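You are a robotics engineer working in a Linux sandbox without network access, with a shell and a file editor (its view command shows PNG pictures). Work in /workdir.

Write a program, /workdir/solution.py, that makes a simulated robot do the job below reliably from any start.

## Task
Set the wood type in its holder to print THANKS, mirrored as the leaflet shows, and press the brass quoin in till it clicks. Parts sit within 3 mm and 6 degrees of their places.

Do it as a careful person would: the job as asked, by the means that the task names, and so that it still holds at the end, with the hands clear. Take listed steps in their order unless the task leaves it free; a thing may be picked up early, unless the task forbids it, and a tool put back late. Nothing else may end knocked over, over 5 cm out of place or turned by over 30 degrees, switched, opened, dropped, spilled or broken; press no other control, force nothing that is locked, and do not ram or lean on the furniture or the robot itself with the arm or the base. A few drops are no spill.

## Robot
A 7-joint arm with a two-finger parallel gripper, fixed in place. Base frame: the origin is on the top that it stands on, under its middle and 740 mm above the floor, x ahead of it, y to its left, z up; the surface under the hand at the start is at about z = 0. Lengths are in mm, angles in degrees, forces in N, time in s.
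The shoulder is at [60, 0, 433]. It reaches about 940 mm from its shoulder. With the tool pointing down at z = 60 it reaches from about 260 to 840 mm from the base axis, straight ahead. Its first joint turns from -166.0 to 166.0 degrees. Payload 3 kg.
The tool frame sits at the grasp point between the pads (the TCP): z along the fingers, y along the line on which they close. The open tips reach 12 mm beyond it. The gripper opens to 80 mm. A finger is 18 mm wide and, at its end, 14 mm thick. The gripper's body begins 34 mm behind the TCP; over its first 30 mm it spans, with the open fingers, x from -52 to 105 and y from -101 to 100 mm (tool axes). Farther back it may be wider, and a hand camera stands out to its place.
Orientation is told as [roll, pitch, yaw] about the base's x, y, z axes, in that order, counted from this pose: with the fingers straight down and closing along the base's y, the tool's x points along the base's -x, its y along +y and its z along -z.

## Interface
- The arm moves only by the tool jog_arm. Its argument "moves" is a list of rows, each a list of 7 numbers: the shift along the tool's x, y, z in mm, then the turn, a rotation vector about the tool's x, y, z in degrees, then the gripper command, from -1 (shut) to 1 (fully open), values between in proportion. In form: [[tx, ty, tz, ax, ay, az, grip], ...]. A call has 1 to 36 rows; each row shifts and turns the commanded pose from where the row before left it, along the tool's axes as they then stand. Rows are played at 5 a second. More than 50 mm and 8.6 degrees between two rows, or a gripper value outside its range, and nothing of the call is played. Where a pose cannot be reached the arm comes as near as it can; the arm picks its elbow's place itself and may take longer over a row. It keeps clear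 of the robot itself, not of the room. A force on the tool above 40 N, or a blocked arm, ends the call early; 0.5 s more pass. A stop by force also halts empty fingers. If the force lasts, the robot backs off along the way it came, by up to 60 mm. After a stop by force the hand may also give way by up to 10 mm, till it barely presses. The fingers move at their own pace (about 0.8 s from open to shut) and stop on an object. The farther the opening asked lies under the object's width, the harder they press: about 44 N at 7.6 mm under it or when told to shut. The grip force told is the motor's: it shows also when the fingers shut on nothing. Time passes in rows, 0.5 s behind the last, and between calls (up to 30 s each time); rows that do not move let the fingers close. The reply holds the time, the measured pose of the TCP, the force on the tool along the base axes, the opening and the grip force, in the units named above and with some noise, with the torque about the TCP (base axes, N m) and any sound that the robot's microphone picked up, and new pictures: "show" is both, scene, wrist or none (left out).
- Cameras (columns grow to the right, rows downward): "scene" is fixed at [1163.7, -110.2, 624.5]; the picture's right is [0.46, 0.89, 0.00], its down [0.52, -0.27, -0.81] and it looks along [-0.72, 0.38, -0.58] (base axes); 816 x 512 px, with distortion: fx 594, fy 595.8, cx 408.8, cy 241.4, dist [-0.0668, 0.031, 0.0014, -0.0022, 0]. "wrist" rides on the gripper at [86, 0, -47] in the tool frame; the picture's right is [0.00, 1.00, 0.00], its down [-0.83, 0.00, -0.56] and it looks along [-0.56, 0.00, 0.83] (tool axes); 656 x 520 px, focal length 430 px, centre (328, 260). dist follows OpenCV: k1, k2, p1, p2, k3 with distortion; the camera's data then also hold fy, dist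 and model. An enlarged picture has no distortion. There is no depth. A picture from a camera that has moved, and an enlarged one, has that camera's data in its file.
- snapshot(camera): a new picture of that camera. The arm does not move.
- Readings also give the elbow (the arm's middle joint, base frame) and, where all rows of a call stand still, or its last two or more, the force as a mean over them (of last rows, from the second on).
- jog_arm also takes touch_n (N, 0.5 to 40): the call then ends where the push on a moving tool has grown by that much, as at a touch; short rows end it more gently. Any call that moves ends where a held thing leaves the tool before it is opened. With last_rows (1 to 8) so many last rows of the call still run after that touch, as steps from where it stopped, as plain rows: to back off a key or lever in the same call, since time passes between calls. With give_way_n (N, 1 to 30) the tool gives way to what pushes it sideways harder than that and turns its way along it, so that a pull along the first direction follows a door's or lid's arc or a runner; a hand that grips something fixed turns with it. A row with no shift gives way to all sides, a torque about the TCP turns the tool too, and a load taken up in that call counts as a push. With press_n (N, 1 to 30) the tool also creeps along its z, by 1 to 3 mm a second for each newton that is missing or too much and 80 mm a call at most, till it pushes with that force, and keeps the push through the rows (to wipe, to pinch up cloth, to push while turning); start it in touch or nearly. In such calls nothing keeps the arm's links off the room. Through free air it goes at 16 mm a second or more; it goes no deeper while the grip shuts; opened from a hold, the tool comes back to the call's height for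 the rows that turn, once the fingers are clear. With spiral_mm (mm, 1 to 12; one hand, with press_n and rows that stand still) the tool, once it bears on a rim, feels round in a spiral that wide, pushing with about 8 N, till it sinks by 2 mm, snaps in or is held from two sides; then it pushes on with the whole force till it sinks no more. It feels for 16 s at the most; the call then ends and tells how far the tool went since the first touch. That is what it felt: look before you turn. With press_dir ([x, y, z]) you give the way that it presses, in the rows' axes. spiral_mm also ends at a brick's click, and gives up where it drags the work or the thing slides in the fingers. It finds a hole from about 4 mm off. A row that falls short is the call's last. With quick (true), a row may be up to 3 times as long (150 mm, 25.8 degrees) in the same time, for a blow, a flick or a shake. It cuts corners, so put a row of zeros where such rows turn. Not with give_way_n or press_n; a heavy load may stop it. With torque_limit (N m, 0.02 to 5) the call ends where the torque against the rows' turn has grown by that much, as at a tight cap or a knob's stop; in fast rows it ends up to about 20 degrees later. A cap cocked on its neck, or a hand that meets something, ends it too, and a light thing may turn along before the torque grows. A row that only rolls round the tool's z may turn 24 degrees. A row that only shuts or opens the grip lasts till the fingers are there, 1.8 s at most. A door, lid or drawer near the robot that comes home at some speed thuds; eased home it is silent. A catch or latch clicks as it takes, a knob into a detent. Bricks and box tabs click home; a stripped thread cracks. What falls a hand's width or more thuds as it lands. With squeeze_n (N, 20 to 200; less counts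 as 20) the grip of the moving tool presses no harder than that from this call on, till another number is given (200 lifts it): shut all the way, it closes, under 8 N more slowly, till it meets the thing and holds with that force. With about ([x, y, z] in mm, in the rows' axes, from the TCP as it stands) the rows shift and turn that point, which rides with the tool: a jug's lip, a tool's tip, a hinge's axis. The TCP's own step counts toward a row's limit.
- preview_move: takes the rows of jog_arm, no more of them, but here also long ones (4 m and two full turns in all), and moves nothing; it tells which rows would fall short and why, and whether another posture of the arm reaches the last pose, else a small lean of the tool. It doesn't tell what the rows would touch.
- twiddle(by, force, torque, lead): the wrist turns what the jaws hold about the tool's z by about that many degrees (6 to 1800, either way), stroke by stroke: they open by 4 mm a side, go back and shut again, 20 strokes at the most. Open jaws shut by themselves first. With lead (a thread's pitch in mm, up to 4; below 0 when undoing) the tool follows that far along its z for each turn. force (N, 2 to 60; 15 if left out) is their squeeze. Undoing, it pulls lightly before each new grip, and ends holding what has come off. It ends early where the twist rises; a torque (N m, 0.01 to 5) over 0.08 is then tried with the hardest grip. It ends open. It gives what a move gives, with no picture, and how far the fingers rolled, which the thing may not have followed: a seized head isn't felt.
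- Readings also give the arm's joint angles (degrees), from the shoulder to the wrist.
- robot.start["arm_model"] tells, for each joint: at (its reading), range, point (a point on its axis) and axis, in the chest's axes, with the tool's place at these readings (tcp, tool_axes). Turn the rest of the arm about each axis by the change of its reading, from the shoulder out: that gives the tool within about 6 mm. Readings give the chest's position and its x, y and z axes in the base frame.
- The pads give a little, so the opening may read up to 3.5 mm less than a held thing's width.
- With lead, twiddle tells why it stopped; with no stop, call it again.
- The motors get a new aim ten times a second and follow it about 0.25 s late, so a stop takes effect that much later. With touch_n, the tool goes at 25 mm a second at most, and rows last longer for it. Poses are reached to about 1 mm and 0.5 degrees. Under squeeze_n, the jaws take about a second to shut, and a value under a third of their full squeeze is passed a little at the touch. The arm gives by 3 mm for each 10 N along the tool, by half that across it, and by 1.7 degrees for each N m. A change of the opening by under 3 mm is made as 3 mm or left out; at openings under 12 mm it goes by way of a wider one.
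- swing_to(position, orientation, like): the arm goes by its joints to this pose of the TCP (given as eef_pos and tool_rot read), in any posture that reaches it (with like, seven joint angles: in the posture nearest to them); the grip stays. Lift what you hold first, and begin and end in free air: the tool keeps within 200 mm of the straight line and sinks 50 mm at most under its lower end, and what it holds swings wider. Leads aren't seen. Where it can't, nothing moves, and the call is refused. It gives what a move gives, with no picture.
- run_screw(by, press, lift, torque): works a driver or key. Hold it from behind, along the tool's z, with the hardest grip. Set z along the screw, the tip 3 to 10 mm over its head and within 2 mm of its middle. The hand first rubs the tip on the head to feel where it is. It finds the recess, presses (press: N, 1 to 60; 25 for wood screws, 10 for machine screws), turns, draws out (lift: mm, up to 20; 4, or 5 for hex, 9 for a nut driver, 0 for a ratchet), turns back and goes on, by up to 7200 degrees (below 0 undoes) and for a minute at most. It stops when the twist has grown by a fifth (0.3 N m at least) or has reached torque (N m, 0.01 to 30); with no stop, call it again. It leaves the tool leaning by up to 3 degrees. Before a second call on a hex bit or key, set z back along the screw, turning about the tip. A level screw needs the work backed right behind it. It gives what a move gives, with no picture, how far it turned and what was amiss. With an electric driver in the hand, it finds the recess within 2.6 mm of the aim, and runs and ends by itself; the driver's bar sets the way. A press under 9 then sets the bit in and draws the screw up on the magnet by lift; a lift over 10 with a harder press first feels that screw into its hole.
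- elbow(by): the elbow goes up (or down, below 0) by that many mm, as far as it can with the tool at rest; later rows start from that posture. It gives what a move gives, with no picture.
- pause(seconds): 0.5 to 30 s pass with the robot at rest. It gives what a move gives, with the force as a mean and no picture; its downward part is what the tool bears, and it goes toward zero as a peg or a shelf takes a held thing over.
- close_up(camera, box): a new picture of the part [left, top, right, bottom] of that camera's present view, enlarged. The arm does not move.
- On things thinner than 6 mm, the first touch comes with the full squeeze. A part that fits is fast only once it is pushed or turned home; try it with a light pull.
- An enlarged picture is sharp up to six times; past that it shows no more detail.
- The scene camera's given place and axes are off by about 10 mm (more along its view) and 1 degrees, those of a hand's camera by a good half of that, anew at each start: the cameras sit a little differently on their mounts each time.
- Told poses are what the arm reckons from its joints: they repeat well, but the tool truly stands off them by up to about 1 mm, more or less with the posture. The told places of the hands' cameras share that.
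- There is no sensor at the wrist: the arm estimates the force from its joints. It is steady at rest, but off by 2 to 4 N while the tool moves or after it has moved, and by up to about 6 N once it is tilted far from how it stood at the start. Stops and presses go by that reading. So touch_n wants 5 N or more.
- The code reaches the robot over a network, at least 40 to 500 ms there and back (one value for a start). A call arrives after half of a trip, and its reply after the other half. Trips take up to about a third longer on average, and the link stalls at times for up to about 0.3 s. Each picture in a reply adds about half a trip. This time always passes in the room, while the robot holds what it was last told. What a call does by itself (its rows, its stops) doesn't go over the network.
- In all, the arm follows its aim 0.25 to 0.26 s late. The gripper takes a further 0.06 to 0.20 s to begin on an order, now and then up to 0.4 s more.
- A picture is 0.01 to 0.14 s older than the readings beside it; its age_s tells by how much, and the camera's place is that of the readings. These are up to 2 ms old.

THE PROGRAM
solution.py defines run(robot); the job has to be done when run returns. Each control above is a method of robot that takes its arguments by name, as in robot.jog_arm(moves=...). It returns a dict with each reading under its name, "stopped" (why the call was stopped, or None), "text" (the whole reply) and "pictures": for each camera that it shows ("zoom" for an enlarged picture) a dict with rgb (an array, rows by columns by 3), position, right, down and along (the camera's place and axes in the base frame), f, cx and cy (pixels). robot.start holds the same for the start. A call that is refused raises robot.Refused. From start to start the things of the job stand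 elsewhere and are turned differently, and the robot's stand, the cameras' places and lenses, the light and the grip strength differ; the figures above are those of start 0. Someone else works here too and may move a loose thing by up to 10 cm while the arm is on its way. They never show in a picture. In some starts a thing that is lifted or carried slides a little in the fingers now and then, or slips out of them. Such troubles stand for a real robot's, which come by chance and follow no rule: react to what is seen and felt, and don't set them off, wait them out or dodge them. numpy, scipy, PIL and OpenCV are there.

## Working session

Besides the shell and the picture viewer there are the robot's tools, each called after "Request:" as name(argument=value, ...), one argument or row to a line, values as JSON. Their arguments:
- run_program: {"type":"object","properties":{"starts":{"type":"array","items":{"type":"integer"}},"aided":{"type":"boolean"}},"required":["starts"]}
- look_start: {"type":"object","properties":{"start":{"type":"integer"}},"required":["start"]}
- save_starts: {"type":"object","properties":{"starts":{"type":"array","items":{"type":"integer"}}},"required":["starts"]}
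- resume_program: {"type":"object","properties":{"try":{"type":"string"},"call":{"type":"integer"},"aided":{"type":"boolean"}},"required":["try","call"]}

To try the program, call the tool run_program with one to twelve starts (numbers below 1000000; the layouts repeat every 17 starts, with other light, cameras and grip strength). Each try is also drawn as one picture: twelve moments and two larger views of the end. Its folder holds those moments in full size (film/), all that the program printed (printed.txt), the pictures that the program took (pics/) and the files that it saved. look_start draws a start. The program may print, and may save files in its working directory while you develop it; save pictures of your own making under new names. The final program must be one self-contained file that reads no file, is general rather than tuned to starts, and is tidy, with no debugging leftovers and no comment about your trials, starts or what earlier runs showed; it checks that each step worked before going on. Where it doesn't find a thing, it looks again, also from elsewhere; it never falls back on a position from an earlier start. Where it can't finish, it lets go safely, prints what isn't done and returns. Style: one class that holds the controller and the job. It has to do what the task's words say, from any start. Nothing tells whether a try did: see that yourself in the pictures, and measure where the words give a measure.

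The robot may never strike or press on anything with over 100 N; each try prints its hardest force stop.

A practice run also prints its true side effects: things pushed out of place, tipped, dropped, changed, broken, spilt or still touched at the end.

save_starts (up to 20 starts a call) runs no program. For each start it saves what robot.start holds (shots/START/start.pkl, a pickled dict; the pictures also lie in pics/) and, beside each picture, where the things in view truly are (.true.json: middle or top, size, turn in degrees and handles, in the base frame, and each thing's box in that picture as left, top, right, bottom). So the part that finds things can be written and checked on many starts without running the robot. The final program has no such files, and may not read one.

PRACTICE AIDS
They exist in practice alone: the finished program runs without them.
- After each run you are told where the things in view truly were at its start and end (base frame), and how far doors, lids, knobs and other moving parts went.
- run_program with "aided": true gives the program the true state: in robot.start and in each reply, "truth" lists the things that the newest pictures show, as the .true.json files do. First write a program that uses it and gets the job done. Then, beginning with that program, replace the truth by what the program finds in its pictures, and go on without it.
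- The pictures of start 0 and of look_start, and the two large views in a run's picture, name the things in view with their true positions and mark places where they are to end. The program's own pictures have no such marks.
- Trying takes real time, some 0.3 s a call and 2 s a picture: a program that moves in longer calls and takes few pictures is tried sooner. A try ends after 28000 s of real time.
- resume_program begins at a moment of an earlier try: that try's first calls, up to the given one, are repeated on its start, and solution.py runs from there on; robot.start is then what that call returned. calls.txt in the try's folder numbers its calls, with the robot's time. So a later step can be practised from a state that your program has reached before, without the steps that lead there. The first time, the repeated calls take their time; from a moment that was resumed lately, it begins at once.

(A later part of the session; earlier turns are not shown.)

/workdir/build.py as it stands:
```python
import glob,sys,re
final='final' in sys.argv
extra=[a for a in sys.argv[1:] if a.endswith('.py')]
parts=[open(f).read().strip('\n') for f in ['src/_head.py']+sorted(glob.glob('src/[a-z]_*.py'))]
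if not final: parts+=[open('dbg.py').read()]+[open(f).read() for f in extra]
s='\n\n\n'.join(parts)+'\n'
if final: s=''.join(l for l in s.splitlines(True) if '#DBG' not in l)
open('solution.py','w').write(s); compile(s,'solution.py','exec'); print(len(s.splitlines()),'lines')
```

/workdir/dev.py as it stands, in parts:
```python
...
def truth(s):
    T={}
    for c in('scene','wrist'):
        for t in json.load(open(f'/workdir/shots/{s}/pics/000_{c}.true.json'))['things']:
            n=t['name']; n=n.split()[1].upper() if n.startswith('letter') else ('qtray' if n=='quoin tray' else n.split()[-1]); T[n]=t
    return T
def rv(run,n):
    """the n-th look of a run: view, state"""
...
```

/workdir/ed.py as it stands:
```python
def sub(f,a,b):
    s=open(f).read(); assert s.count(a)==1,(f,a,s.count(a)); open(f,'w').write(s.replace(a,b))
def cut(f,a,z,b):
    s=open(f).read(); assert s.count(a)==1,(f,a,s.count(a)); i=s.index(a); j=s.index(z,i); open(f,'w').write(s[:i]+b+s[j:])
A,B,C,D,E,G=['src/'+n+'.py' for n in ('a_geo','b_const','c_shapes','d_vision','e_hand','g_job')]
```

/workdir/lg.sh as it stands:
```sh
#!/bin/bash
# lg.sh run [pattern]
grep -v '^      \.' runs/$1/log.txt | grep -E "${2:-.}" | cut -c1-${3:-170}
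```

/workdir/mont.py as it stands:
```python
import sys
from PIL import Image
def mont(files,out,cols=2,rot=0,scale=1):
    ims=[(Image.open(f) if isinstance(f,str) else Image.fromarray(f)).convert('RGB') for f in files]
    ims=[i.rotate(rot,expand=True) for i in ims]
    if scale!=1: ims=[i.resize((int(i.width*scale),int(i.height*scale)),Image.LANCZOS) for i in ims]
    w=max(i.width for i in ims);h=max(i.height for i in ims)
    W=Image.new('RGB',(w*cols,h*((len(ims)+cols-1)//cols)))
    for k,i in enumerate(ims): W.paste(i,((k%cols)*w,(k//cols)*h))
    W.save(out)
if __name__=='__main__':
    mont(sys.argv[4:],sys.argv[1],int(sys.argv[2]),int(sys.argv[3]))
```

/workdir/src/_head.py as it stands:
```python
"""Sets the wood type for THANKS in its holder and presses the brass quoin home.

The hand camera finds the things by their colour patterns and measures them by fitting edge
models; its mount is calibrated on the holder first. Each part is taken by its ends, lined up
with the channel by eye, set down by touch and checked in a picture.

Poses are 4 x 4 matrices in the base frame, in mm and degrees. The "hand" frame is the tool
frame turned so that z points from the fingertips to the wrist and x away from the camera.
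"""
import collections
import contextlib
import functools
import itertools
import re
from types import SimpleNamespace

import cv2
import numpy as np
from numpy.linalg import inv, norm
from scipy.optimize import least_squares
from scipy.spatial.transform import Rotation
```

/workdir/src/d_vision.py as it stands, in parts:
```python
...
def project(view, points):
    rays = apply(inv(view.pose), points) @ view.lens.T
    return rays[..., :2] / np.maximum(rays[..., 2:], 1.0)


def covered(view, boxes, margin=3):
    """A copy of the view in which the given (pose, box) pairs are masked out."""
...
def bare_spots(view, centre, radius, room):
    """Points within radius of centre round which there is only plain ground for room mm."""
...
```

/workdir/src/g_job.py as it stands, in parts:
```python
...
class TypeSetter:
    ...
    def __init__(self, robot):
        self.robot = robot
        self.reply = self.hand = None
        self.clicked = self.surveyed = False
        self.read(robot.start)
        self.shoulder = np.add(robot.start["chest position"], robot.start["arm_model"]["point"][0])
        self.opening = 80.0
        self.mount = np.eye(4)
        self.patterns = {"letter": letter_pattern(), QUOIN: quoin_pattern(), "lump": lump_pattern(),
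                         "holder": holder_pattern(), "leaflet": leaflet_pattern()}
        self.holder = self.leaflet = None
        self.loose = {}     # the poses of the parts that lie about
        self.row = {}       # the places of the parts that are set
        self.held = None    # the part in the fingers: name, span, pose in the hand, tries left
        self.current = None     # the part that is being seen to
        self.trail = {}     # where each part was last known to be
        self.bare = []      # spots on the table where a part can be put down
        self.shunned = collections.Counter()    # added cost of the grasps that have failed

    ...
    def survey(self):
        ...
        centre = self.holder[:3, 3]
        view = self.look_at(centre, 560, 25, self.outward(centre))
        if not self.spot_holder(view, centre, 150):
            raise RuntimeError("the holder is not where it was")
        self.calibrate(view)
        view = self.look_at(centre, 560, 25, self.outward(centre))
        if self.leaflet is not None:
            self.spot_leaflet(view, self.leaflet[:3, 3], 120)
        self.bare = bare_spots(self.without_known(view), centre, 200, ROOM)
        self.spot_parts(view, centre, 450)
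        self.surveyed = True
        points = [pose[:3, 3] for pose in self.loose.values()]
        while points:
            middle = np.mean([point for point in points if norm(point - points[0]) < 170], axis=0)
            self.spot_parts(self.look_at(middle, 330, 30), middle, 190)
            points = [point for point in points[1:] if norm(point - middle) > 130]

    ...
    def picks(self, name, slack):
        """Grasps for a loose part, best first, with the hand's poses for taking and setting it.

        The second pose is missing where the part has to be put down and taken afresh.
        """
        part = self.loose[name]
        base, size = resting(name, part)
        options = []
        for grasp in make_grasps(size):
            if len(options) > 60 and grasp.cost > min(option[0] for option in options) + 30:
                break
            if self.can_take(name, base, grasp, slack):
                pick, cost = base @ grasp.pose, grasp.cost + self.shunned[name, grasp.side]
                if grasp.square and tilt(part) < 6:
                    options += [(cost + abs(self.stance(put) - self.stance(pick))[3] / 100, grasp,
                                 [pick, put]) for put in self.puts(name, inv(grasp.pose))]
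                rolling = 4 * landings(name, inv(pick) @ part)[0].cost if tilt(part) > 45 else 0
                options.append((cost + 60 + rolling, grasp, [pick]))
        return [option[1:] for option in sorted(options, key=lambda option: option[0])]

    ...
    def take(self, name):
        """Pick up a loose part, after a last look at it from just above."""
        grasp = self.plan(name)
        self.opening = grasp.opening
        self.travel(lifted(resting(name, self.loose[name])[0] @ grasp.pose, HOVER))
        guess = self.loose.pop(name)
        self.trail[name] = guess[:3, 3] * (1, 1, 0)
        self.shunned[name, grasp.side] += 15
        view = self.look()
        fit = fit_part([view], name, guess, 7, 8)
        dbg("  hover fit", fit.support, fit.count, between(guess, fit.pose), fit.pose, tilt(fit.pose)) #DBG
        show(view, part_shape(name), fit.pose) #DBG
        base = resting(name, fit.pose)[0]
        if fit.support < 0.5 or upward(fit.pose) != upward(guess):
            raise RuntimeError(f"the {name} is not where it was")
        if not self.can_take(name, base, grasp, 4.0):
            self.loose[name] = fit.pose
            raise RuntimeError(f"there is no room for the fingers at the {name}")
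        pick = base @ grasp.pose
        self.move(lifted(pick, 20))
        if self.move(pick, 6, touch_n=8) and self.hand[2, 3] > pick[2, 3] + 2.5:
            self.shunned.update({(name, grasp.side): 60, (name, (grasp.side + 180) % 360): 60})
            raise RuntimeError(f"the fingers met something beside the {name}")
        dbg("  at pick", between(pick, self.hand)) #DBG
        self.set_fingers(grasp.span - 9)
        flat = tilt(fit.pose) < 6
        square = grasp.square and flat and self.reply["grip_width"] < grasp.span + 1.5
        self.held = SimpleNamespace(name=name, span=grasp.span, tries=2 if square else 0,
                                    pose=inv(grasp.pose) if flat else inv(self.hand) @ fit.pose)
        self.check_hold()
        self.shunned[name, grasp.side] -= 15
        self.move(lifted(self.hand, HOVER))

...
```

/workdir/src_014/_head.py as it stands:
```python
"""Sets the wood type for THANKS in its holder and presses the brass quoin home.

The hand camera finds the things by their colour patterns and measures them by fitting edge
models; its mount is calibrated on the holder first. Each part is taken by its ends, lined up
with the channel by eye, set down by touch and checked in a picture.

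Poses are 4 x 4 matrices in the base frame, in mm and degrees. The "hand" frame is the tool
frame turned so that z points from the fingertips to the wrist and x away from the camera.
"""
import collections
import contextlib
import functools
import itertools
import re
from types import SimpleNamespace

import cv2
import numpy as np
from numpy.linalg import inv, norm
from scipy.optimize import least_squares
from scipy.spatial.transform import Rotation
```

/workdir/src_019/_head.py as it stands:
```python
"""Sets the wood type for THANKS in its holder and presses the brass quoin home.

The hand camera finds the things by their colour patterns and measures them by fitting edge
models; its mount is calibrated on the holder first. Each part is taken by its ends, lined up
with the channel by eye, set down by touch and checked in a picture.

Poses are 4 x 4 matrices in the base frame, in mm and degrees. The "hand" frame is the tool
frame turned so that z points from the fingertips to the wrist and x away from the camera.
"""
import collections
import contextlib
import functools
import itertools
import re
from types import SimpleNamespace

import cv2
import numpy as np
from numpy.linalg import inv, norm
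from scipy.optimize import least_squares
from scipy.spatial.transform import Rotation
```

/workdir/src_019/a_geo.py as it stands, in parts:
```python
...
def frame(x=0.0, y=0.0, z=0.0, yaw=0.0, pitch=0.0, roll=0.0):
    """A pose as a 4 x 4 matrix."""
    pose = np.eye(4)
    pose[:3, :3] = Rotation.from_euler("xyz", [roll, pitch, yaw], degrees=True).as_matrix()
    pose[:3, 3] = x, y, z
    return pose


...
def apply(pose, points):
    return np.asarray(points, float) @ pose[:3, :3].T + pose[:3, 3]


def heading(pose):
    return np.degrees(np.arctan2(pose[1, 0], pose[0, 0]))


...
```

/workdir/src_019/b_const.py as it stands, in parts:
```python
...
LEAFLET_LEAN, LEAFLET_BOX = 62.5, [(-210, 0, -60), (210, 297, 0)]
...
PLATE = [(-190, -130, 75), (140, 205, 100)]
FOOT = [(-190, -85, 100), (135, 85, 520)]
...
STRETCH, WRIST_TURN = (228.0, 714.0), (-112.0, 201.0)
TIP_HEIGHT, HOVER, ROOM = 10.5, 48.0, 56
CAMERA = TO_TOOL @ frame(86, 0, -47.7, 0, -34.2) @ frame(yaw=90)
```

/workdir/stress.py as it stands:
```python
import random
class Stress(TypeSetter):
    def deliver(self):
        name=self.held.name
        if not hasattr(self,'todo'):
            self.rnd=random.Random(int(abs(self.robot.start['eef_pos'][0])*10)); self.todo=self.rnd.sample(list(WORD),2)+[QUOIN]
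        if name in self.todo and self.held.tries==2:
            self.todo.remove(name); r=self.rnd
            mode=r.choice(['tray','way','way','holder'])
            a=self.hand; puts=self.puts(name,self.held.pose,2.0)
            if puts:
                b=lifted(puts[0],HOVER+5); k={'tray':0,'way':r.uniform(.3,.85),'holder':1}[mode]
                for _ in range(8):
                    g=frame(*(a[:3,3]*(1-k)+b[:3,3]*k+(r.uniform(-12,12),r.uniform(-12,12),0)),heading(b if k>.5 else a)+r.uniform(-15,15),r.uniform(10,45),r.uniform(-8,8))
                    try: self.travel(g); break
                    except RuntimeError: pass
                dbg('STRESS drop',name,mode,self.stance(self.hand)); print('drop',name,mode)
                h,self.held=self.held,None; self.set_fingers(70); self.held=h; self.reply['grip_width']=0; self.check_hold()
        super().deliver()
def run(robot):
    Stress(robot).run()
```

```bash
cd /workdir; python3 - <<'E'
from ed import *
sub(G,"self.shunned = collections.Counter()    # added cost of the grasps that have failed","self.shunned = collections.Counter()    # added cost of the sides where a grasp has failed")
sub(G,"grasp.cost + self.shunned[name, grasp.side]","grasp.cost + self.shunned[grasp.side]")
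sub(G,"        self.shunned[name, grasp.side] += 15\n","        self.shunned[grasp.side] += 15\n")
sub(G,"""            self.shunned.update({(name, grasp.side): 60, (name, (grasp.side + 180) % 360): 60})
""","""            self.shunned.update({grasp.side: 60, (grasp.side + 180) % 360: 60})
            self.bare = [spot for spot in self.bare if norm(spot[:2] - pick[:2, 3]) > 45]
""")
sub(G,"        self.shunned[name, grasp.side] -= 15\n","        self.shunned.clear()\n")
sub(B,"10.5, 48.0, 56","10.5, 48.0, 68")
sub(G,"centre, 200, ROOM)","centre, 230, ROOM)")
E
cat > tt.py <<'E'
from dev import *
ims=[]
for run in ('014_start3','014_start5','011_start12','011_start14','019_start103','019_start106','014_start108','019_start109'):
    try: v,st=rv(run,6)
    except Exception as e: print(run,e); continue
    v=covered(v,[(np.eye(4),PLATE),(np.eye(4),FOOT),(st.leaflet@frame(roll=LEAFLET_LEAN),LEAFLET_BOX)])
    a=bare_spots(v,st.holder[:3,3],200,56); b=bare_spots(v,st.holder[:3,3],230,68)
    print(run,len(a),len(b))
    im=np.clip(v.rgb-12,0,255).astype(np.uint8)
    for s in b: cv2.polylines(im,[project(v,s+np.array([(45*np.cos(t),45*np.sin(t),0) for t in np.linspace(0,6.28,20)])).astype(np.int32)],True,(255,0,0))
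    ims.append(im)
mont(ims,'/tmp/a.png',4,180,0.6)
E
python3 tt.py
```

```text
014_start3 3 0
014_start5 1 0
011_start12 4 0
011_start14 1 0
019_start103 20 20
019_start106 18 21
014_start108 2 0
019_start109 26 21
```

View /tmp/a.png

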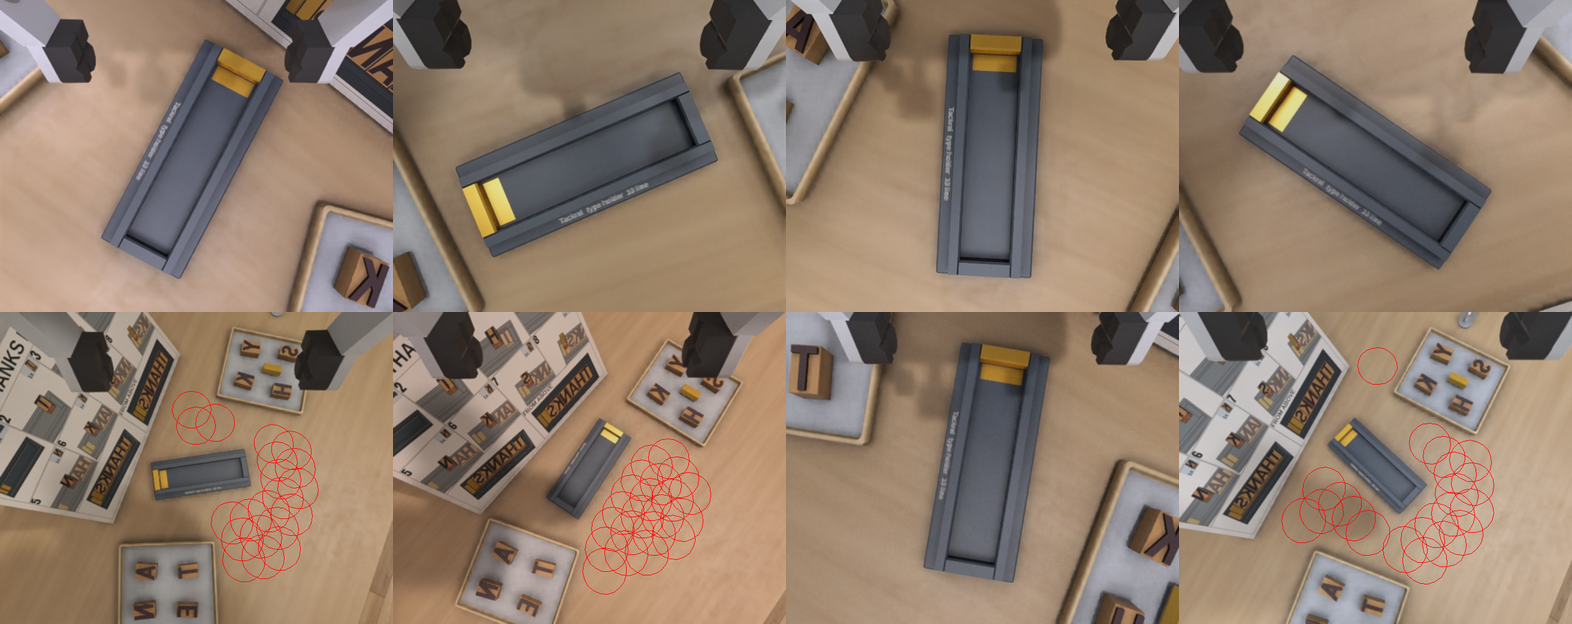

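```bash
cd /workdir; python3 - <<'E'
from ed import *
sub(G,"centre, 230, ROOM)","centre, 210, ROOM)")
E
python3 build.py stress.py; python3 -c "print([s%17 for s in (207,208,209,212,216,217,218,214)])"
```

```text
1440 lines
[3, 4, 5, 8, 12, 13, 14, 10]
```

Request:
run_program(
  starts=[207,208,209,212,216,217,218,214],
)

```text
start 207: the program ran to its end; ended at 668 s after 416 calls; force stops 0; side effects: none; picture: runs/021_start207/film.png
truly, at the start (base frame, mm): iron type holder middle [455.0, 310.0, 11.0], turned -79.0 degrees; letter t block middle [220.0, 182.0, 18.0], turned -5.0 degrees; letter h block middle [671.0, 240.0, 18.0], turned 25.0 degrees; letter a block middle [237.0, 265.0, 18.0], turned -16.0 degrees; letter n block middle [165.0, 281.0, 18.0], turned -6.0 degrees; letter k block middle [642.0, 322.0, 18.0], turned 18.0 degrees; letter s block middle [759.0, 277.0, 18.0], turned 20.0 degrees; brass quoin middle [703.0, 286.0, 17.0], turned 23.0 degrees; wood type leaflet middle [418.0, 545.0, 133.0], turned 0.0 degrees; wood type tray middle [194.0, 230.0, 8.0], turned -10.0 degrees; letter e block middle [148.0, 197.0, 18.0], turned -13.0 degrees; quoin tray middle [699.0, 297.0, 8.0], turned 23.0 degrees; letter y block middle [717.0, 355.0, 18.0], turned 26.0 degrees
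truly, at the end (base frame, mm): iron type holder middle [455.0, 310.0, 11.0], turned -79.0 degrees; letter t block middle [469.0, 235.0, 24.0], turned -79.0 degrees; letter h block middle [464.0, 260.0, 24.0], turned 101.0 degrees; letter a block middle [459.0, 288.0, 24.0], turned -79.0 degrees; letter n block middle [453.0, 317.0, 24.0], turned -79.0 degrees; letter k block middle [448.0, 343.0, 24.0], turned -79.0 degrees; letter s block middle [443.0, 368.0, 24.0], turned 101.0 degrees; brass quoin middle [506.0, 379.0, 8.0], turned 5.0 degrees; wood type leaflet middle [418.0, 545.0, 133.0], turned 0.0 degrees; wood type tray middle [194.0, 230.0, 8.0], turned -10.0 degrees; quoin tray middle [699.0, 297.0, 8.0], turned 23.0 degrees; letter y block middle [717.0, 355.0, 18.0], turned 26.0 degrees
drop N holder
Setback: the N is not in the fingers any more.
drop K holder
Setback: the K is not in the fingers any more.
Setback: the fingers cannot get at the K.
Setback: the fingers cannot get at the K.
drop quoin holder
Setback: the quoin is not in the fingers any more.
Setback: the quoin is not in its place.
Setback: the fingers cannot get at the quoin.
Setback: the fingers cannot get at the quoin.
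Setback: the fingers cannot get at the quoin.
Setback: the fingers cannot get at the quoin.
Setback: the fingers cannot get at the quoin.
Setback: the fingers cannot get at the quoin.
Setback: the fingers cannot get at the quoin.
Setback: the fingers cannot get at the quoin.
Setback: the fingers cannot get at the quoin.
Setback: the fingers cannot get at the quoin.
Setback: the fingers cannot get at the quoin.
Setback: the fingers cannot get at the quoin.
Setback: the fingers cannot get at the quoin.
Not done: the quoin is not set, the quoin has not clicked

start 208: the program ran to its end; ended at 825 s after 468 calls; force stops 0; side effects: none; picture: runs/021_start208/film.png
truly, at the start (base frame, mm): iron type holder middle [467.0, 336.0, 11.0], turned -173.0 degrees; letter t block middle [251.0, 275.0, 18.0], turned 26.0 degrees; letter h block middle [694.0, 235.0, 18.0], turned 8.0 degrees; letter a block middle [223.0, 355.0, 18.0], turned 15.0 degrees; letter n block middle [153.0, 331.0, 18.0], turned 25.0 degrees; letter k block middle [690.0, 322.0, 18.0], turned 1.0 degrees; letter s block middle [789.0, 245.0, 18.0], turned 3.0 degrees; brass quoin middle [738.0, 270.0, 17.0], turned 6.0 degrees; wood type leaflet middle [454.0, 543.0, 133.0], turned -1.0 degrees; wood type tray middle [204.0, 303.0, 8.0], turned 21.0 degrees; letter e block middle [181.0, 251.0, 18.0], turned 18.0 degrees
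truly, at the end (base frame, mm): iron type holder middle [466.0, 336.0, 11.0], turned -173.0 degrees; letter t block middle [390.0, 327.0, 24.0], turned -173.0 degrees; letter h block middle [416.0, 330.0, 24.0], turned 7.0 degrees; letter a block middle [444.0, 333.0, 24.0], turned -173.0 degrees; letter n block middle [473.0, 337.0, 24.0], turned -173.0 degrees; letter k block middle [500.0, 340.0, 24.0], turned -173.0 degrees; letter s block middle [526.0, 343.0, 24.0], turned 7.0 degrees; brass quoin middle [547.0, 345.0, 23.0], turned 7.0 degrees; wood type leaflet middle [454.0, 543.0, 133.0], turned -1.0 degrees; quoin tray middle [737.0, 282.0, 8.0], turned 6.0 degrees; letter y block middle [776.0, 332.0, 18.0], turned 5.0 degrees; wood type tray middle [205.0, 306.0, 8.0], turned 22.0 degrees; letter e block middle [183.0, 254.0, 18.0], turned 19.0 degrees
Setback: the H is not where it was.
drop N way
Setback: the N is not in the fingers any more.
drop K tray
Setback: the K is not in the fingers any more.
drop quoin tray
Setback: the quoin is not in the fingers any more.
THANKS is set and the quoin has clicked.

start 209: the program ran to its end; ended at 598 s after 427 calls; force stops 0; side effects: none; picture: runs/021_start209/film.png
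truly, at the start (base frame, mm): iron type holder middle [539.0, 244.0, 11.0], turned 51.0 degrees; letter t block middle [691.0, 377.0, 18.0], turned -123.0 degrees; letter h block middle [377.0, 138.0, 18.0], turned -123.0 degrees; letter a block middle [757.0, 323.0, 18.0], turned -134.0 degrees; letter n block middle [805.0, 379.0, 18.0], turned -124.0 degrees; letter k block middle [445.0, 83.0, 18.0], turned -130.0 degrees; letter s block middle [322.0, 60.0, 18.0], turned -128.0 degrees; brass quoin middle [374.0, 81.0, 17.0], turned -125.0 degrees
truly, at the end (base frame, mm): iron type holder middle [539.0, 244.0, 11.0], turned 51.0 degrees; letter t block middle [588.0, 304.0, 24.0], turned 51.0 degrees; letter h block middle [571.0, 284.0, 24.0], turned 51.0 degrees; letter a block middle [553.0, 262.0, 24.0], turned 51.0 degrees; letter n block middle [535.0, 239.0, 24.0], turned -129.0 degrees; letter k block middle [517.0, 218.0, 24.0], turned 51.0 degrees; letter s block middle [501.0, 198.0, 24.0], turned -129.0 degrees; brass quoin middle [487.0, 181.0, 23.0], turned -129.0 degrees; wood type tray middle [746.0, 377.0, 8.0], turned -128.0 degrees; letter e block middle [739.0, 433.0, 18.0], turned -131.0 degrees; wood type leaflet middle [715.0, 19.0, 133.0], turned -136.0 degrees; quoin tray middle [384.0, 74.0, 8.0], turned -125.0 degrees; letter y block middle [398.0, 15.0, 18.0], turned -122.0 degrees
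drop H way
Setback: the H is not in the fingers any more.
Setback: the H is not where it was.
drop S way
Setback: the S is not in the fingers any more.
drop quoin way
Setback: the quoin is not in the fingers any more.
THANKS is set and the quoin has clicked.

start 212: the program ran to its end; ended at 814 s after 512 calls; force stops 0; side effects: none; picture: runs/021_start212/film.png
truly, at the start (base frame, mm): iron type holder middle [494.0, 231.0, 11.0], turned -87.0 degrees; letter t block middle [214.0, 276.0, 18.0], turned -2.0 degrees; letter h block middle [651.0, 271.0, 18.0], turned 0.0 degrees; letter a block middle [227.0, 360.0, 18.0], turned -13.0 degrees; letter n block middle [153.0, 372.0, 18.0], turned -3.0 degrees; letter k block middle [660.0, 358.0, 18.0], turned -7.0 degrees; letter s block middle [747.0, 268.0, 18.0], turned -5.0 degrees; brass quoin middle [700.0, 299.0, 17.0], turned -2.0 degrees; wood type leaflet middle [436.0, 560.0, 133.0], turned 1.0 degrees; wood type tray middle [185.0, 323.0, 8.0], turned -7.0 degrees; letter e block middle [141.0, 288.0, 18.0], turned -10.0 degrees; quoin tray middle [701.0, 311.0, 8.0], turned -2.0 degrees; letter y block middle [742.0, 356.0, 18.0], turned 1.0 degrees
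truly, at the end (base frame, mm): iron type holder middle [494.0, 231.0, 11.0], turned -87.0 degrees; letter t block middle [498.0, 154.0, 24.0], turned -87.0 degrees; letter h block middle [497.0, 180.0, 24.0], turned -87.0 degrees; letter a block middle [495.0, 209.0, 24.0], turned -87.0 degrees; letter n block middle [493.0, 238.0, 24.0], turned -87.0 degrees; letter k block middle [492.0, 265.0, 24.0], turned -87.0 degrees; letter s block middle [490.0, 291.0, 24.0], turned -86.0 degrees; brass quoin middle [654.0, 156.0, 11.0], turned -178.0 degrees; quoin tray middle [701.0, 311.0, 8.0], turned -2.0 degrees; wood type leaflet middle [436.0, 560.0, 133.0], turned 1.0 degrees; letter y block middle [742.0, 356.0, 18.0], turned 1.0 degrees; wood type tray middle [185.0, 323.0, 8.0], turned -7.0 degrees; letter e block middle [141.0, 288.0, 18.0], turned -10.0 degrees
drop T holder
Setback: the T is not in the fingers any more.
Setback: the H is not where it was.
drop N way
Setback: the N is not in the fingers any more.
drop quoin tray
Setback: the quoin is not in the fingers any more.
Setback: there is no room for the fingers at the quoin.
Setback: the fingers cannot get at the quoin.
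Setback: the fingers cannot get at the quoin.
Setback: the fingers cannot get at the quoin.
Setback: the fingers cannot get at the quoin.
Setback: the fingers cannot get at the quoin.
Setback: the fingers cannot get at the quoin.
Setback: the fingers cannot get at the quoin.
Setback: the fingers cannot get at the quoin.
Setback: the fingers cannot get at the quoin.
Not done: the quoin is not set, the quoin has not clicked

start 216: the program ran to its end; ended at 847 s after 525 calls; force stops 0; side effects: none; picture: runs/021_start216/film.png
truly, at the start (base frame, mm): iron type holder middle [429.0, -155.0, 11.0], turned -116.0 degrees; letter t block middle [261.0, -51.0, 18.0], turned -44.0 degrees; letter h block middle [551.0, -338.0, 18.0], turned -47.0 degrees; letter a block middle [327.0, 3.0, 18.0], turned -55.0 degrees; letter n block middle [281.0, 61.0, 18.0], turned -45.0 degrees; letter k block middle [621.0, -286.0, 18.0], turned -54.0 degrees; letter s block middle [614.0, -411.0, 18.0], turned -52.0 degrees; brass quoin middle [605.0, -355.0, 17.0], turned -49.0 degrees; quoin tray middle [615.0, -347.0, 8.0], turned -49.0 degrees; letter y block middle [676.0, -347.0, 18.0], turned -46.0 degrees; wood type tray middle [271.0, 3.0, 8.0], turned -49.0 degrees; letter e block middle [215.0, 7.0, 18.0], turned -52.0 degrees
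truly, at the end (base frame, mm): iron type holder middle [429.0, -155.0, 11.0], turned -116.0 degrees; letter t block middle [396.0, -225.0, 24.0], turned -116.0 degrees; letter h block middle [407.0, -201.0, 24.0], turned -116.0 degrees; letter a block middle [419.0, -176.0, 24.0], turned -116.0 degrees; letter n block middle [432.0, -149.0, 24.0], turned -116.0 degrees; letter k block middle [444.0, -125.0, 24.0], turned -116.0 degrees; letter s block middle [455.0, -101.0, 24.0], turned -116.0 degrees; brass quoin middle [464.0, -82.0, 23.0], turned 64.0 degrees; wood type tray middle [271.0, 3.0, 8.0], turned -49.0 degrees; wood type leaflet middle [594.0, 122.0, 133.0], turned -42.0 degrees; letter e block middle [215.0, 7.0, 18.0], turned -52.0 degrees; quoin tray middle [615.0, -347.0, 8.0], turned -49.0 degrees; letter y block middle [676.0, -347.0, 18.0], turned -46.0 degrees
drop T holder
Setback: the T is not in the fingers any more.
drop A way
Setback: the A is not in the fingers any more.
Setback: the N is not in the fingers any more.
drop quoin holder
Setback: the quoin is not in the fingers any more.
Setback: the quoin is not in its place.
THANKS is set and the quoin has clicked.

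start 217: the program ran to its end; ended at 883 s after 515 calls; force stops 0; side effects: none; picture: runs/021_start217/film.png
truly, at the start (base frame, mm): iron type holder middle [547.0, -204.0, 11.0], turned -176.0 degrees; letter t block middle [281.0, -103.0, 18.0], turned -48.0 degrees; letter h block middle [668.0, -351.0, 18.0], turned -57.0 degrees; letter a block middle [349.0, -53.0, 18.0], turned -59.0 degrees; letter n block middle [307.0, 7.0, 18.0], turned -49.0 degrees; letter k block middle [746.0, -312.0, 18.0], turned -64.0 degrees; letter s block middle [717.0, -434.0, 18.0], turned -62.0 degrees; brass quoin middle [718.0, -377.0, 17.0], turned -59.0 degrees; letter e block middle [238.0, -43.0, 18.0], turned -56.0 degrees; wood type tray middle [294.0, -50.0, 8.0], turned -53.0 degrees
truly, at the end (base frame, mm): iron type holder middle [547.0, -204.0, 11.0], turned -176.0 degrees; letter t block middle [470.0, -209.0, 24.0], turned -176.0 degrees; letter h block middle [496.0, -207.0, 24.0], turned -176.0 degrees; letter a block middle [525.0, -205.0, 24.0], turned -176.0 degrees; letter n block middle [553.0, -203.0, 24.0], turned 4.0 degrees; letter k block middle [581.0, -201.0, 24.0], turned -176.0 degrees; letter s block middle [606.0, -200.0, 24.0], turned -176.0 degrees; brass quoin middle [628.0, -199.0, 23.0], turned -176.0 degrees; wood type leaflet middle [733.0, -6.0, 133.0], turned -46.0 degrees; quoin tray middle [729.0, -371.0, 8.0], turned -59.0 degrees; letter y block middle [789.0, -382.0, 18.0], turned -56.0 degrees; wood type tray middle [294.0, -50.0, 8.0], turned -53.0 degrees; letter e block middle [238.0, -43.0, 18.0], turned -56.0 degrees
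Setback: the T is not in the fingers any more.
drop T way
Setback: the T is not in the fingers any more.
drop H holder
Setback: the H is not in the fingers any more.
Setback: the A is not in the fingers any more.
Setback: the K is not in the fingers any more.
drop quoin tray
Setback: the quoin is not in the fingers any more.
THANKS is set and the quoin has clicked.

start 218: the program ran to its end; ended at 711 s after 405 calls; force stops 0; side effects: none; picture: runs/021_start218/film.png
truly, at the start (base frame, mm): iron type holder middle [515.0, 221.0, 11.0], turned -9.0 degrees; letter t block middle [656.0, 422.0, 18.0], turned -104.0 degrees; letter h block middle [331.0, 109.0, 18.0], turned -124.0 degrees; letter a block middle [736.0, 393.0, 18.0], turned -115.0 degrees; letter n block middle [762.0, 462.0, 18.0], turned -105.0 degrees; letter k block middle [397.0, 53.0, 18.0], turned -131.0 degrees; letter s block middle [274.0, 32.0, 18.0], turned -129.0 degrees; brass quoin middle [327.0, 53.0, 17.0], turned -126.0 degrees; quoin tray middle [336.0, 46.0, 8.0], turned -126.0 degrees
truly, at the end (base frame, mm): iron type holder middle [515.0, 221.0, 11.0], turned -8.0 degrees; letter t block middle [591.0, 210.0, 24.0], turned -8.0 degrees; letter h block middle [566.0, 213.0, 24.0], turned 172.0 degrees; letter a block middle [538.0, 218.0, 24.0], turned -8.0 degrees; letter n block middle [509.0, 222.0, 24.0], turned -8.0 degrees; letter k block middle [482.0, 226.0, 24.0], turned -8.0 degrees; letter s block middle [456.0, 230.0, 24.0], turned 171.0 degrees; brass quoin middle [435.0, 233.0, 23.0], turned -8.0 degrees; quoin tray middle [336.0, 46.0, 8.0], turned -126.0 degrees; wood type leaflet middle [709.0, 34.0, 133.0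], turned -137.0 degrees; wood type tray middle [707.0, 440.0, 8.0], turned -109.0 degrees; letter e block middle [682.0, 491.0, 18.0], turned -112.0 degrees
Setback: the H has not gone into the channel.
drop A way
Setback: the A is not in the fingers any more.
drop N holder
Setback: the N is not in the fingers any more.
drop quoin tray
Setback: the quoin is not in the fingers any more.
THANKS is set and the quoin has clicked.

start 214: the program ran to its end; ended at 829 s after 474 calls; force stops 0; side effects: none; picture: runs/021_start214/film.png
truly, at the start (base frame, mm): iron type holder middle [522.0, 288.0, 11.0], turned 150.0 degrees; letter t block middle [306.0, 240.0, 18.0], turned 37.0 degrees; letter h block middle [748.0, 213.0, 18.0], turned 7.0 degrees; letter a block middle [263.0, 313.0, 18.0], turned 26.0 degrees; letter n block middle [199.0, 276.0, 18.0], turned 36.0 degrees; letter k block middle [747.0, 300.0, 18.0], turned 0.0 degrees; letter s block middle [844.0, 220.0, 18.0], turned 2.0 degrees; brass quoin middle [793.0, 246.0, 17.0], turned 5.0 degrees; letter e block middle [242.0, 203.0, 18.0], turned 29.0 degrees; wood type leaflet middle [493.0, 513.0, 133.0], turned 0.0 degrees; wood type tray middle [255.0, 258.0, 8.0], turned 32.0 degrees; quoin tray middle [792.0, 258.0, 8.0], turned 5.0 degrees
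truly, at the end (base frame, mm): iron type holder middle [522.0, 288.0, 11.0], turned 150.0 degrees; letter t block middle [456.0, 327.0, 24.0], turned 150.0 degrees; letter h block middle [478.0, 314.0, 24.0], turned -30.0 degrees; letter a block middle [503.0, 299.0, 24.0], turned 150.0 degrees; letter n block middle [528.0, 285.0, 24.0], turned -30.0 degrees; letter k block middle [551.0, 271.0, 24.0], turned 150.0 degrees; letter s block middle [574.0, 258.0, 24.0], turned 150.0 degrees; brass quoin middle [681.0, 265.0, 11.0], turned -150.0 degrees; wood type leaflet middle [493.0, 513.0, 133.0], turned 0.0 degrees; quoin tray middle [794.0, 259.0, 8.0], turned 5.0 degrees; letter y block middle [830.0, 308.0, 18.0], turned 8.0 degrees; wood type tray middle [255.0, 258.0, 8.0], turned 32.0 degrees; letter e block middle [242.0, 203.0, 18.0], turned 29.0 degrees
Setback: the H is not in the fingers any more.
Setback: the A is not in the fingers any more.
drop K holder
Setback: the K is not in the fingers any more.
drop S way
Setback: the S is not in the fingers any more.
drop quoin way
Setback: the quoin is not in the fingers any more.
Setback: the fingers met something beside the quoin.
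Setback: the fingers met something beside the quoin.
Setback: the quoin is not where it was.
Setback: there is no room for the fingers at the quoin.
Setback: the fingers cannot get at the quoin.
Setback: the fingers cannot get at the quoin.
Setback: the fingers cannot get at the quoin.
Setback: the fingers cannot get at the quoin.
Setback: the fingers cannot get at the quoin.
Setback: the fingers cannot get at the quoin.
Setback: the fingers cannot get at the quoin.
Setback: the fingers cannot get at the quoin.
Setback: the fingers cannot get at the quoin.
Not done: the quoin is not set, the quoin has not clicked
```

```bash
cd /workdir; cat > tl.sh <<'E'
#!/bin/bash
# tl.sh run from-pattern nlines
./lg.sh $1 '.' ${4:-140} | sed -n "/$2/,\$p" | grep -vE ' row | holder |part [EY] |at pick|preview' | awk '/option/{if(c++)next;print;next}{c=0;print}' | head -${3:-25}
E
chmod +x tl.sh; for s in 207 212 214; do echo == $s; ./tl.sh 021_start$s 'STRESS drop quoin' $([ $s = 207 ] && echo 12 || echo 30); done
```

```text
== 207
548s p49 SETBACK the quoin is not in the fingers any more
561s p51 SETBACK the quoin is not in its place
570s p53   part quoin 0.88 0.74 <507.5 377.5 3.8 y8.3> 0.01
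570s p53   lumps 0.88 [505. 376.] 0.71; 0.65 [439. 398.] 0.58;
589s p55   part quoin 0.98 0.68 <502.5 372.5 12.1 y10.4> 22.79
589s p55     option 75.60 0.80 <506.5 377.6 8.6 y-69.2> [-1.0 -0.0 0.0] 0.28
589s p55 SETBACK the fingers cannot get at the quoin
602s p56 SETBACK the fingers cannot get at the quoin
608s p57 SETBACK the fingers cannot get at the quoin
613s p58 SETBACK the fingers cannot get at the quoin
619s p59 SETBACK the fingers cannot get at the quoin
625s p60 SETBACK the fingers cannot get at the quoin
== 212
504s p48 STRESS drop quoin tray [698.1 306.1 76.7 177.2 43.0 4.9]
506s p48 SETBACK the quoin is not in the fingers any more
514s p50   part quoin 0.90 0.65 <692.8 302.1 8.5 y-18.6> 0.02
514s p50   lumps 0.90 [694. 301.] 0.79;
529s p52   part quoin 0.89 0.88 <692.6 301.2 5.8 y-16.8> 7.85
529s p52     option 97.24 0.86 <693.1 302.2 14.1 y163.3> [-1.0 -0.0 -0.0] 11.71
529s p52 plan quoin 0 22.50 1 [0.0 0.0 19.9 180.0 -15.0] pick [693.5 302.0 25.9 161.0] put [693.5 302.0 25.9 161.0]
548s p53   hover fit 0.64 94 [-0.1 -0.3 0.5 -0.4 -11.5 0.4] <684.2 305.0 16.1 y171.0> 90.16
556s p53 set down quoin [642.1 153.3 31.1 180.0 55.0 0.0] 14.42
575s p55   part quoin 0.84 0.74 <648.8 155.0 -3.6 y180.0> 11.54
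575s p55   lumps 0.85 [652. 154.] 0.96;
589s p57   part quoin 0.92 0.74 <652.8 154.0 -0.1 y-0.6> 0.02
589s p57     option 102.42 0.87 <650.9 154.0 11.2 y179.8> [0.0 0.0 -1.0] 0.08
589s p57 plan quoin 0 36.80 1 [-0.0 -9.2 24.4 -270.0 -15.0] pick [650.8 144.8 24.7 89.8] put [650.8 144.8 24.7 89.8]
608s p58   hover fit 0.96 125 [0.2 0.4 0.2 0.0 -0.0 0.1] <650.7 154.4 21.1 y179.6> 179.96
614s p58 set down quoin [652.8 164.1 37.0 90.0 61.0 0.0] 1.72
634s p60   lumps
639s p61   lumps 0.72 [489. 321.] 0.72; 0.51 [656. 156.] 0.94;
657s p63     option -1.31 0.39 <487.5 325.8 30.5 y79.2> [1.0 0.0 0.0] 0.69
679s p65   part quoin 0.89 0.27 <653.8 154.1 5.9 y98.3> 0.02
679s p65     option 86.78 0.90 <652.3 158.2 21.1 y0.4> [0.0 1.0 -0.0] 0.17
679s p65 plan quoin 0 30.00 1 [0.0 0.0 43.9 180.0 -20.0] pick [652.3 157.7 43.9 90.4] put [652.3 157.7 43.9 90.4]
697s p66   hover fit 0.91 103 [-0.4 -0.1 -0.4 0.0 0.0 -0.3] <651.9 168.6 21.0 y0.4> 90.01
703s p66 set down quoin [653.2 174.3 26.0 90.0 49.0 0.0] 0.00
724s p68   lumps
729s p69   part quoin 0.57 0.82 <651.2 155.9 6.1 y-178.1> 0.03
729s p69   lumps 0.72 [488. 320.] 0.73; 0.57 [650. 156.] 0.72;
747s p71     option 30.09 0.53 <488.3 321.4 29.0 y93.3> [0.0 0.0 -1.0] 25.03
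747s p71 plan quoin 0 36.00 1 [0.0 0.0 25.5 180.0 36.0] pick [488.3 321.6 43.5 93.2] put [488.3 321.6 43.5 93.2]
763s p72   hover fit 0.69 124 [2.8 -1.6 13.4 -12.3 -12.7 -0.9] <486.4 325.3 27.1 y92.7> 162.71
== 214
571s p48 STRESS drop quoin way [691.7 257.1 81.5 161.6 14.5 -1.6]
573s p48 SETBACK the quoin is not in the fingers any more
582s p50   part quoin 0.93 0.75 <682.1 265.2 2.6 y30.3> 0.05
582s p50   lumps 0.94 [682. 266.] 0.60; 0.81 [602. 241.] 0.65;
601s p52   part quoin 0.97 0.97 <681.7 266.0 0.4 y30.4> 0.09
601s p52     option 89.90 0.82 <681.6 266.1 9.8 y30.3> [0.0 -0.0 1.0] 2.61
601s p52 plan quoin 0 14.30 2 [3.5 0.0 22.5 0.0 0.0] pick [684.6 267.9 22.3 30.3] put [595.6 246.0 34.8 -30.3]
617s p53   hover fit 0.97 94 [-0.8 -0.5 0.5 1.1 2.4 -0.1] <681.6 265.3 0.2 y30.2> 0.05
621s p53 SETBACK the fingers met something beside the quoin
631s p55   part quoin 0.94 1.00 <681.5 265.3 1.3 y30.5> 0.02
631s p55   lumps 0.94 [681. 266.] 0.68; 0.76 [601. 242.] 0.65; 0.41 [695. 247.] 0.29;
652s p57   part quoin 0.91 1.00 <681.3 265.3 0.9 y30.3> 0.02
652s p57     option 126.91 0.99 <681.7 265.7 10.1 y-149.8> [-0.0 0.0 1.0] 0.25
652s p57 plan quoin 0 0.00 1 [0.0 0.0 22.5 -270.0 0.0] pick [681.7 265.7 22.6 -59.8] put [681.7 265.7 22.6 -59.8]
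671s p58   hover fit 0.86 127 [0.3 -0.0 0.4 -0.0 -0.2 0.0] <681.4 265.5 0.5 y-149.7> 0.08
675s p58 SETBACK the fingers met something beside the quoin
685s p60   part quoin 0.94 0.84 <681.5 265.9 2.8 y30.3> 0.01
685s p60   lumps 0.94 [682. 266.] 0.48; 0.79 [601. 242.] 0.60;
705s p62   part quoin 0.94 0.84 <681.4 265.5 0.7 y-149.8> 0.02
705s p62     option 41.39 0.56 <682.0 265.8 13.1 y29.4> [-0.0 0.0 -1.0] 9.67
705s p62 plan quoin 0 36.80 1 [0.0 9.2 24.4 270.0 -15.0] pick [686.5 257.7 26.6 119.8] put [686.5 257.7 26.6 119.8]
724s p63   hover fit 0.49 125 [-1.8 -0.4 2.5 2.4 9.3 -0.9] <681.2 266.2 20.8 y30.5> 179.93
724s p63 SETBACK the quoin is not where it was
735s p65   part quoin 0.92 0.72 <682.2 264.9 4.4 y30.1> 0.00
735s p65   lumps 0.93 [681. 266.] 0.55; 0.80 [601. 241.] 0.68;
756s p67     option 27.47 0.52 <600.6 242.6 22.6 y-30.3> [-0.0 0.0 -1.0] 0.54
756s p67 plan quoin 0 22.50 1 [0.0 0.0 24.4 -180.0 -15.0] pick [600.6 242.7 36.1 -30.3] put [600.6 242.7 36.1 -30.3]
770s p68   hover fit 0.59 90 [-1.4 0.6 5.2 0.0 0.5 0.0] <599.2 242.8 27.5 y-30.4> 179.97
770s p68 SETBACK there is no room for the fingers at the quoin
776s p69 SETBACK the fingers cannot get at the quoin
```

```bash
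cd /workdir; for s in 216 217 214; do echo == $s; grep -B2 -E 'SETBACK.*not in the fingers' runs/021_start$s/log.txt | grep -B2 -A0 SETBACK | cut -c1-150 | grep -v '^--' | paste - - - | grep -v 'w70\|w69' | tr '\t' '\n'; done;  ./tl.sh 021_start218 'plan H' 14
```

```text
== 216
420s p38   at pick [0.2 -0.3 0.6 0.4 -0.1 -0.3]
      . 421.8 [280.7, 61.0, 31.3] [0.3, 21.9, -45.4] F[-3.0, -1.1, 2.1] w32.9 g0.1 q[77, 53, -44, 156, 104, 58, -22]
422s p38 SETBACK the N is not in the fingers any more
== 217
      . 92.0 [279.6, -103.7, 78.0] [0.0, -8.4, 131.8] F[0.5, -1.4, -1.0] w33.0 g0.0 q[-70, 30, 20, 160, -89, 10, -94]
92s p10    ! stopped in row 4: the held thing left the tool; the commanded pose is now the measured one  F [0.5, -1.4, -1.0] w 33.00
92s p10 SETBACK the T is not in the fingers any more
      . 548.7 [347.8, -53.3, 76.7] [-0.3, -0.1, 121.1] F[-0.6, -0.4, -2.2] w33.0 g0.1 q[-98, 56, 55, 157, -108, 45, -65]
549s p45    ! stopped in row 4: the held thing left the tool; the commanded pose is now the measured one  F [-0.6, -0.4, -2.2] w 33.00
549s p45 SETBACK the A is not in the fingers any more
      . 644.8 [743.5, -311.6, 76.5] [0.3, 0.0, 115.3] F[-0.1, -0.8, -0.2] w33.0 g0.2 q[-35, 69, 17, 64, -21, 50, -131]
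645s p54    ! stopped in row 4: the held thing left the tool; the commanded pose is now the measured one  F [-0.1, -0.8, -0.2] w 33.00
645s p54 SETBACK the K is not in the fingers any more
== 214
      . 135.8 [748.5, 213.1, 77.8] [0.0, 0.0, 6.8] F[0.4, -1.5, -0.6] w33.0 g0.1 q[12, 61, 6, 78, -8, 42, 14]
136s p13    ! stopped in row 4: the held thing left the tool; the commanded pose is now the measured one  F [0.4, -1.5, -0.6] w 33.00
136s p13 SETBACK the H is not in the fingers any more
      . 203.8 [333.7, 308.9, 80.4] [0.2, 0.1, 62.2] F[0.3, -0.9, -0.8] w33.0 g0.0 q[35, 30, 6, 146, -36, 5, 14]
204s p19    ! stopped in row 5: the held thing left the tool; the commanded pose is now the measured one  F [0.3, -0.9, -0.8] w 33.00
204s p19 SETBACK the A is not in the fingers any more
120s p12 plan H 0 0.00 2 [0.0 0.0 22.5 360.0 0.0] pick [330.3 108.8 28.5 55.9] put [565.5 212.7 34.7 -8.3]
129s p13   hover fit 0.83 182 [0.8 -0.6 0.8 -0.0 0.0 0.2] <331.2 109.1 6.8 y56.1> 0.07
142s p14   held fit 0.70 0.70 84 [0.1 -0.4 -0.9 -0.0 1.5 0.0] [0.1 -0.4 -0.9 -0.0 1.5 0.0]
145s p14   off [-3.7 0.0 13.7 -0.3 0.0 -0.0]
147s p14   depth 0 [-3.2 0.3 7.8 -0.3 0.0 -0.0]
149s p14   depth 0 [-2.7 0.2 7.3 0.1 -0.3 -0.0]
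149s p14 SETBACK the H has not gone into the channel
154s p15   held fit 0.70 0.68 84 [0.0 0.0 -0.9 -0.0 1.5 0.0] [0.0 0.0 -0.8 -0.0 1.5 0.0]
158s p15   off [-3.5 -0.5 12.9 -0.0 -0.2 -0.1]
159s p15   off [-3.5 -0.5 12.9 -0.0 -0.1 -0.1]
160s p15   off [-3.6 0.4 12.8 0.1 0.4 -0.1]
162s p15   depth 0 [-3.2 -0.1 1.2 -0.4 -0.1 0.4]
165s p15   slid [-0.1 -0.3 1.0 -0.1 0.4 -0.3]
173s p16 plan A 0 12.00 2 [0.0 0.0 23.6 180.0 -8.0] pick [736.3 392.1 30.0 65.6] put [537.1 216.8 35.7 171.9]
```

```bash
cd /workdir; cat > tt.py <<'E'
from dev import *
for s in (0,2,3,4,8,12,16,103):
    T=truth(s); print(s,[(k,T[k]['size']) for k in ('tray','qtray') if k in T])
ims=[]
for run,n in (('019_start103',7),('019_start103',8),('021_start214',7),('021_start214',8)):
    v,st=rv(run,n); ps=np.array([p[:3,3] for p in st.loose.values()]); ax=v.pose[:3,3]+v.pose[:3,2]*330
    near=[p for p in st.loose.values() if norm(p[:2,3]-ax[:2])<120]
    c=np.mean([p[:3,3] for p in near],axis=0); yaw=heading(near[0])
    x,y=np.meshgrid(np.arange(-280,280)*.5,np.arange(280,-280,-1)*.5)
    px=project(v,apply(frame(*c[:2],0,yaw),np.dstack([x,y,np.full_like(x,16)]))).astype(np.float32)
    ims.append(np.clip(cv2.remap(v.rgb,px,None,cv2.INTER_CUBIC)-12,0,255).astype(np.uint8))
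mont(ims,'/tmp/a.png',2)
E
python3 tt.py
```

```text
0 [('tray', [180.0, 200.0, 16.0])]
2 [('tray', [180.0, 200.0, 16.0]), ('qtray', [180.0, 200.0, 16.0])]
3 [('tray', [180.0, 200.0, 16.0])]
4 [('tray', [180.0, 200.0, 16.0])]
8 []
12 [('qtray', [180.0, 200.0, 16.0])]
16 [('tray', [180.0, 200.0, 16.0])]
103 [('tray', [180.0, 200.0, 16.0])]
```

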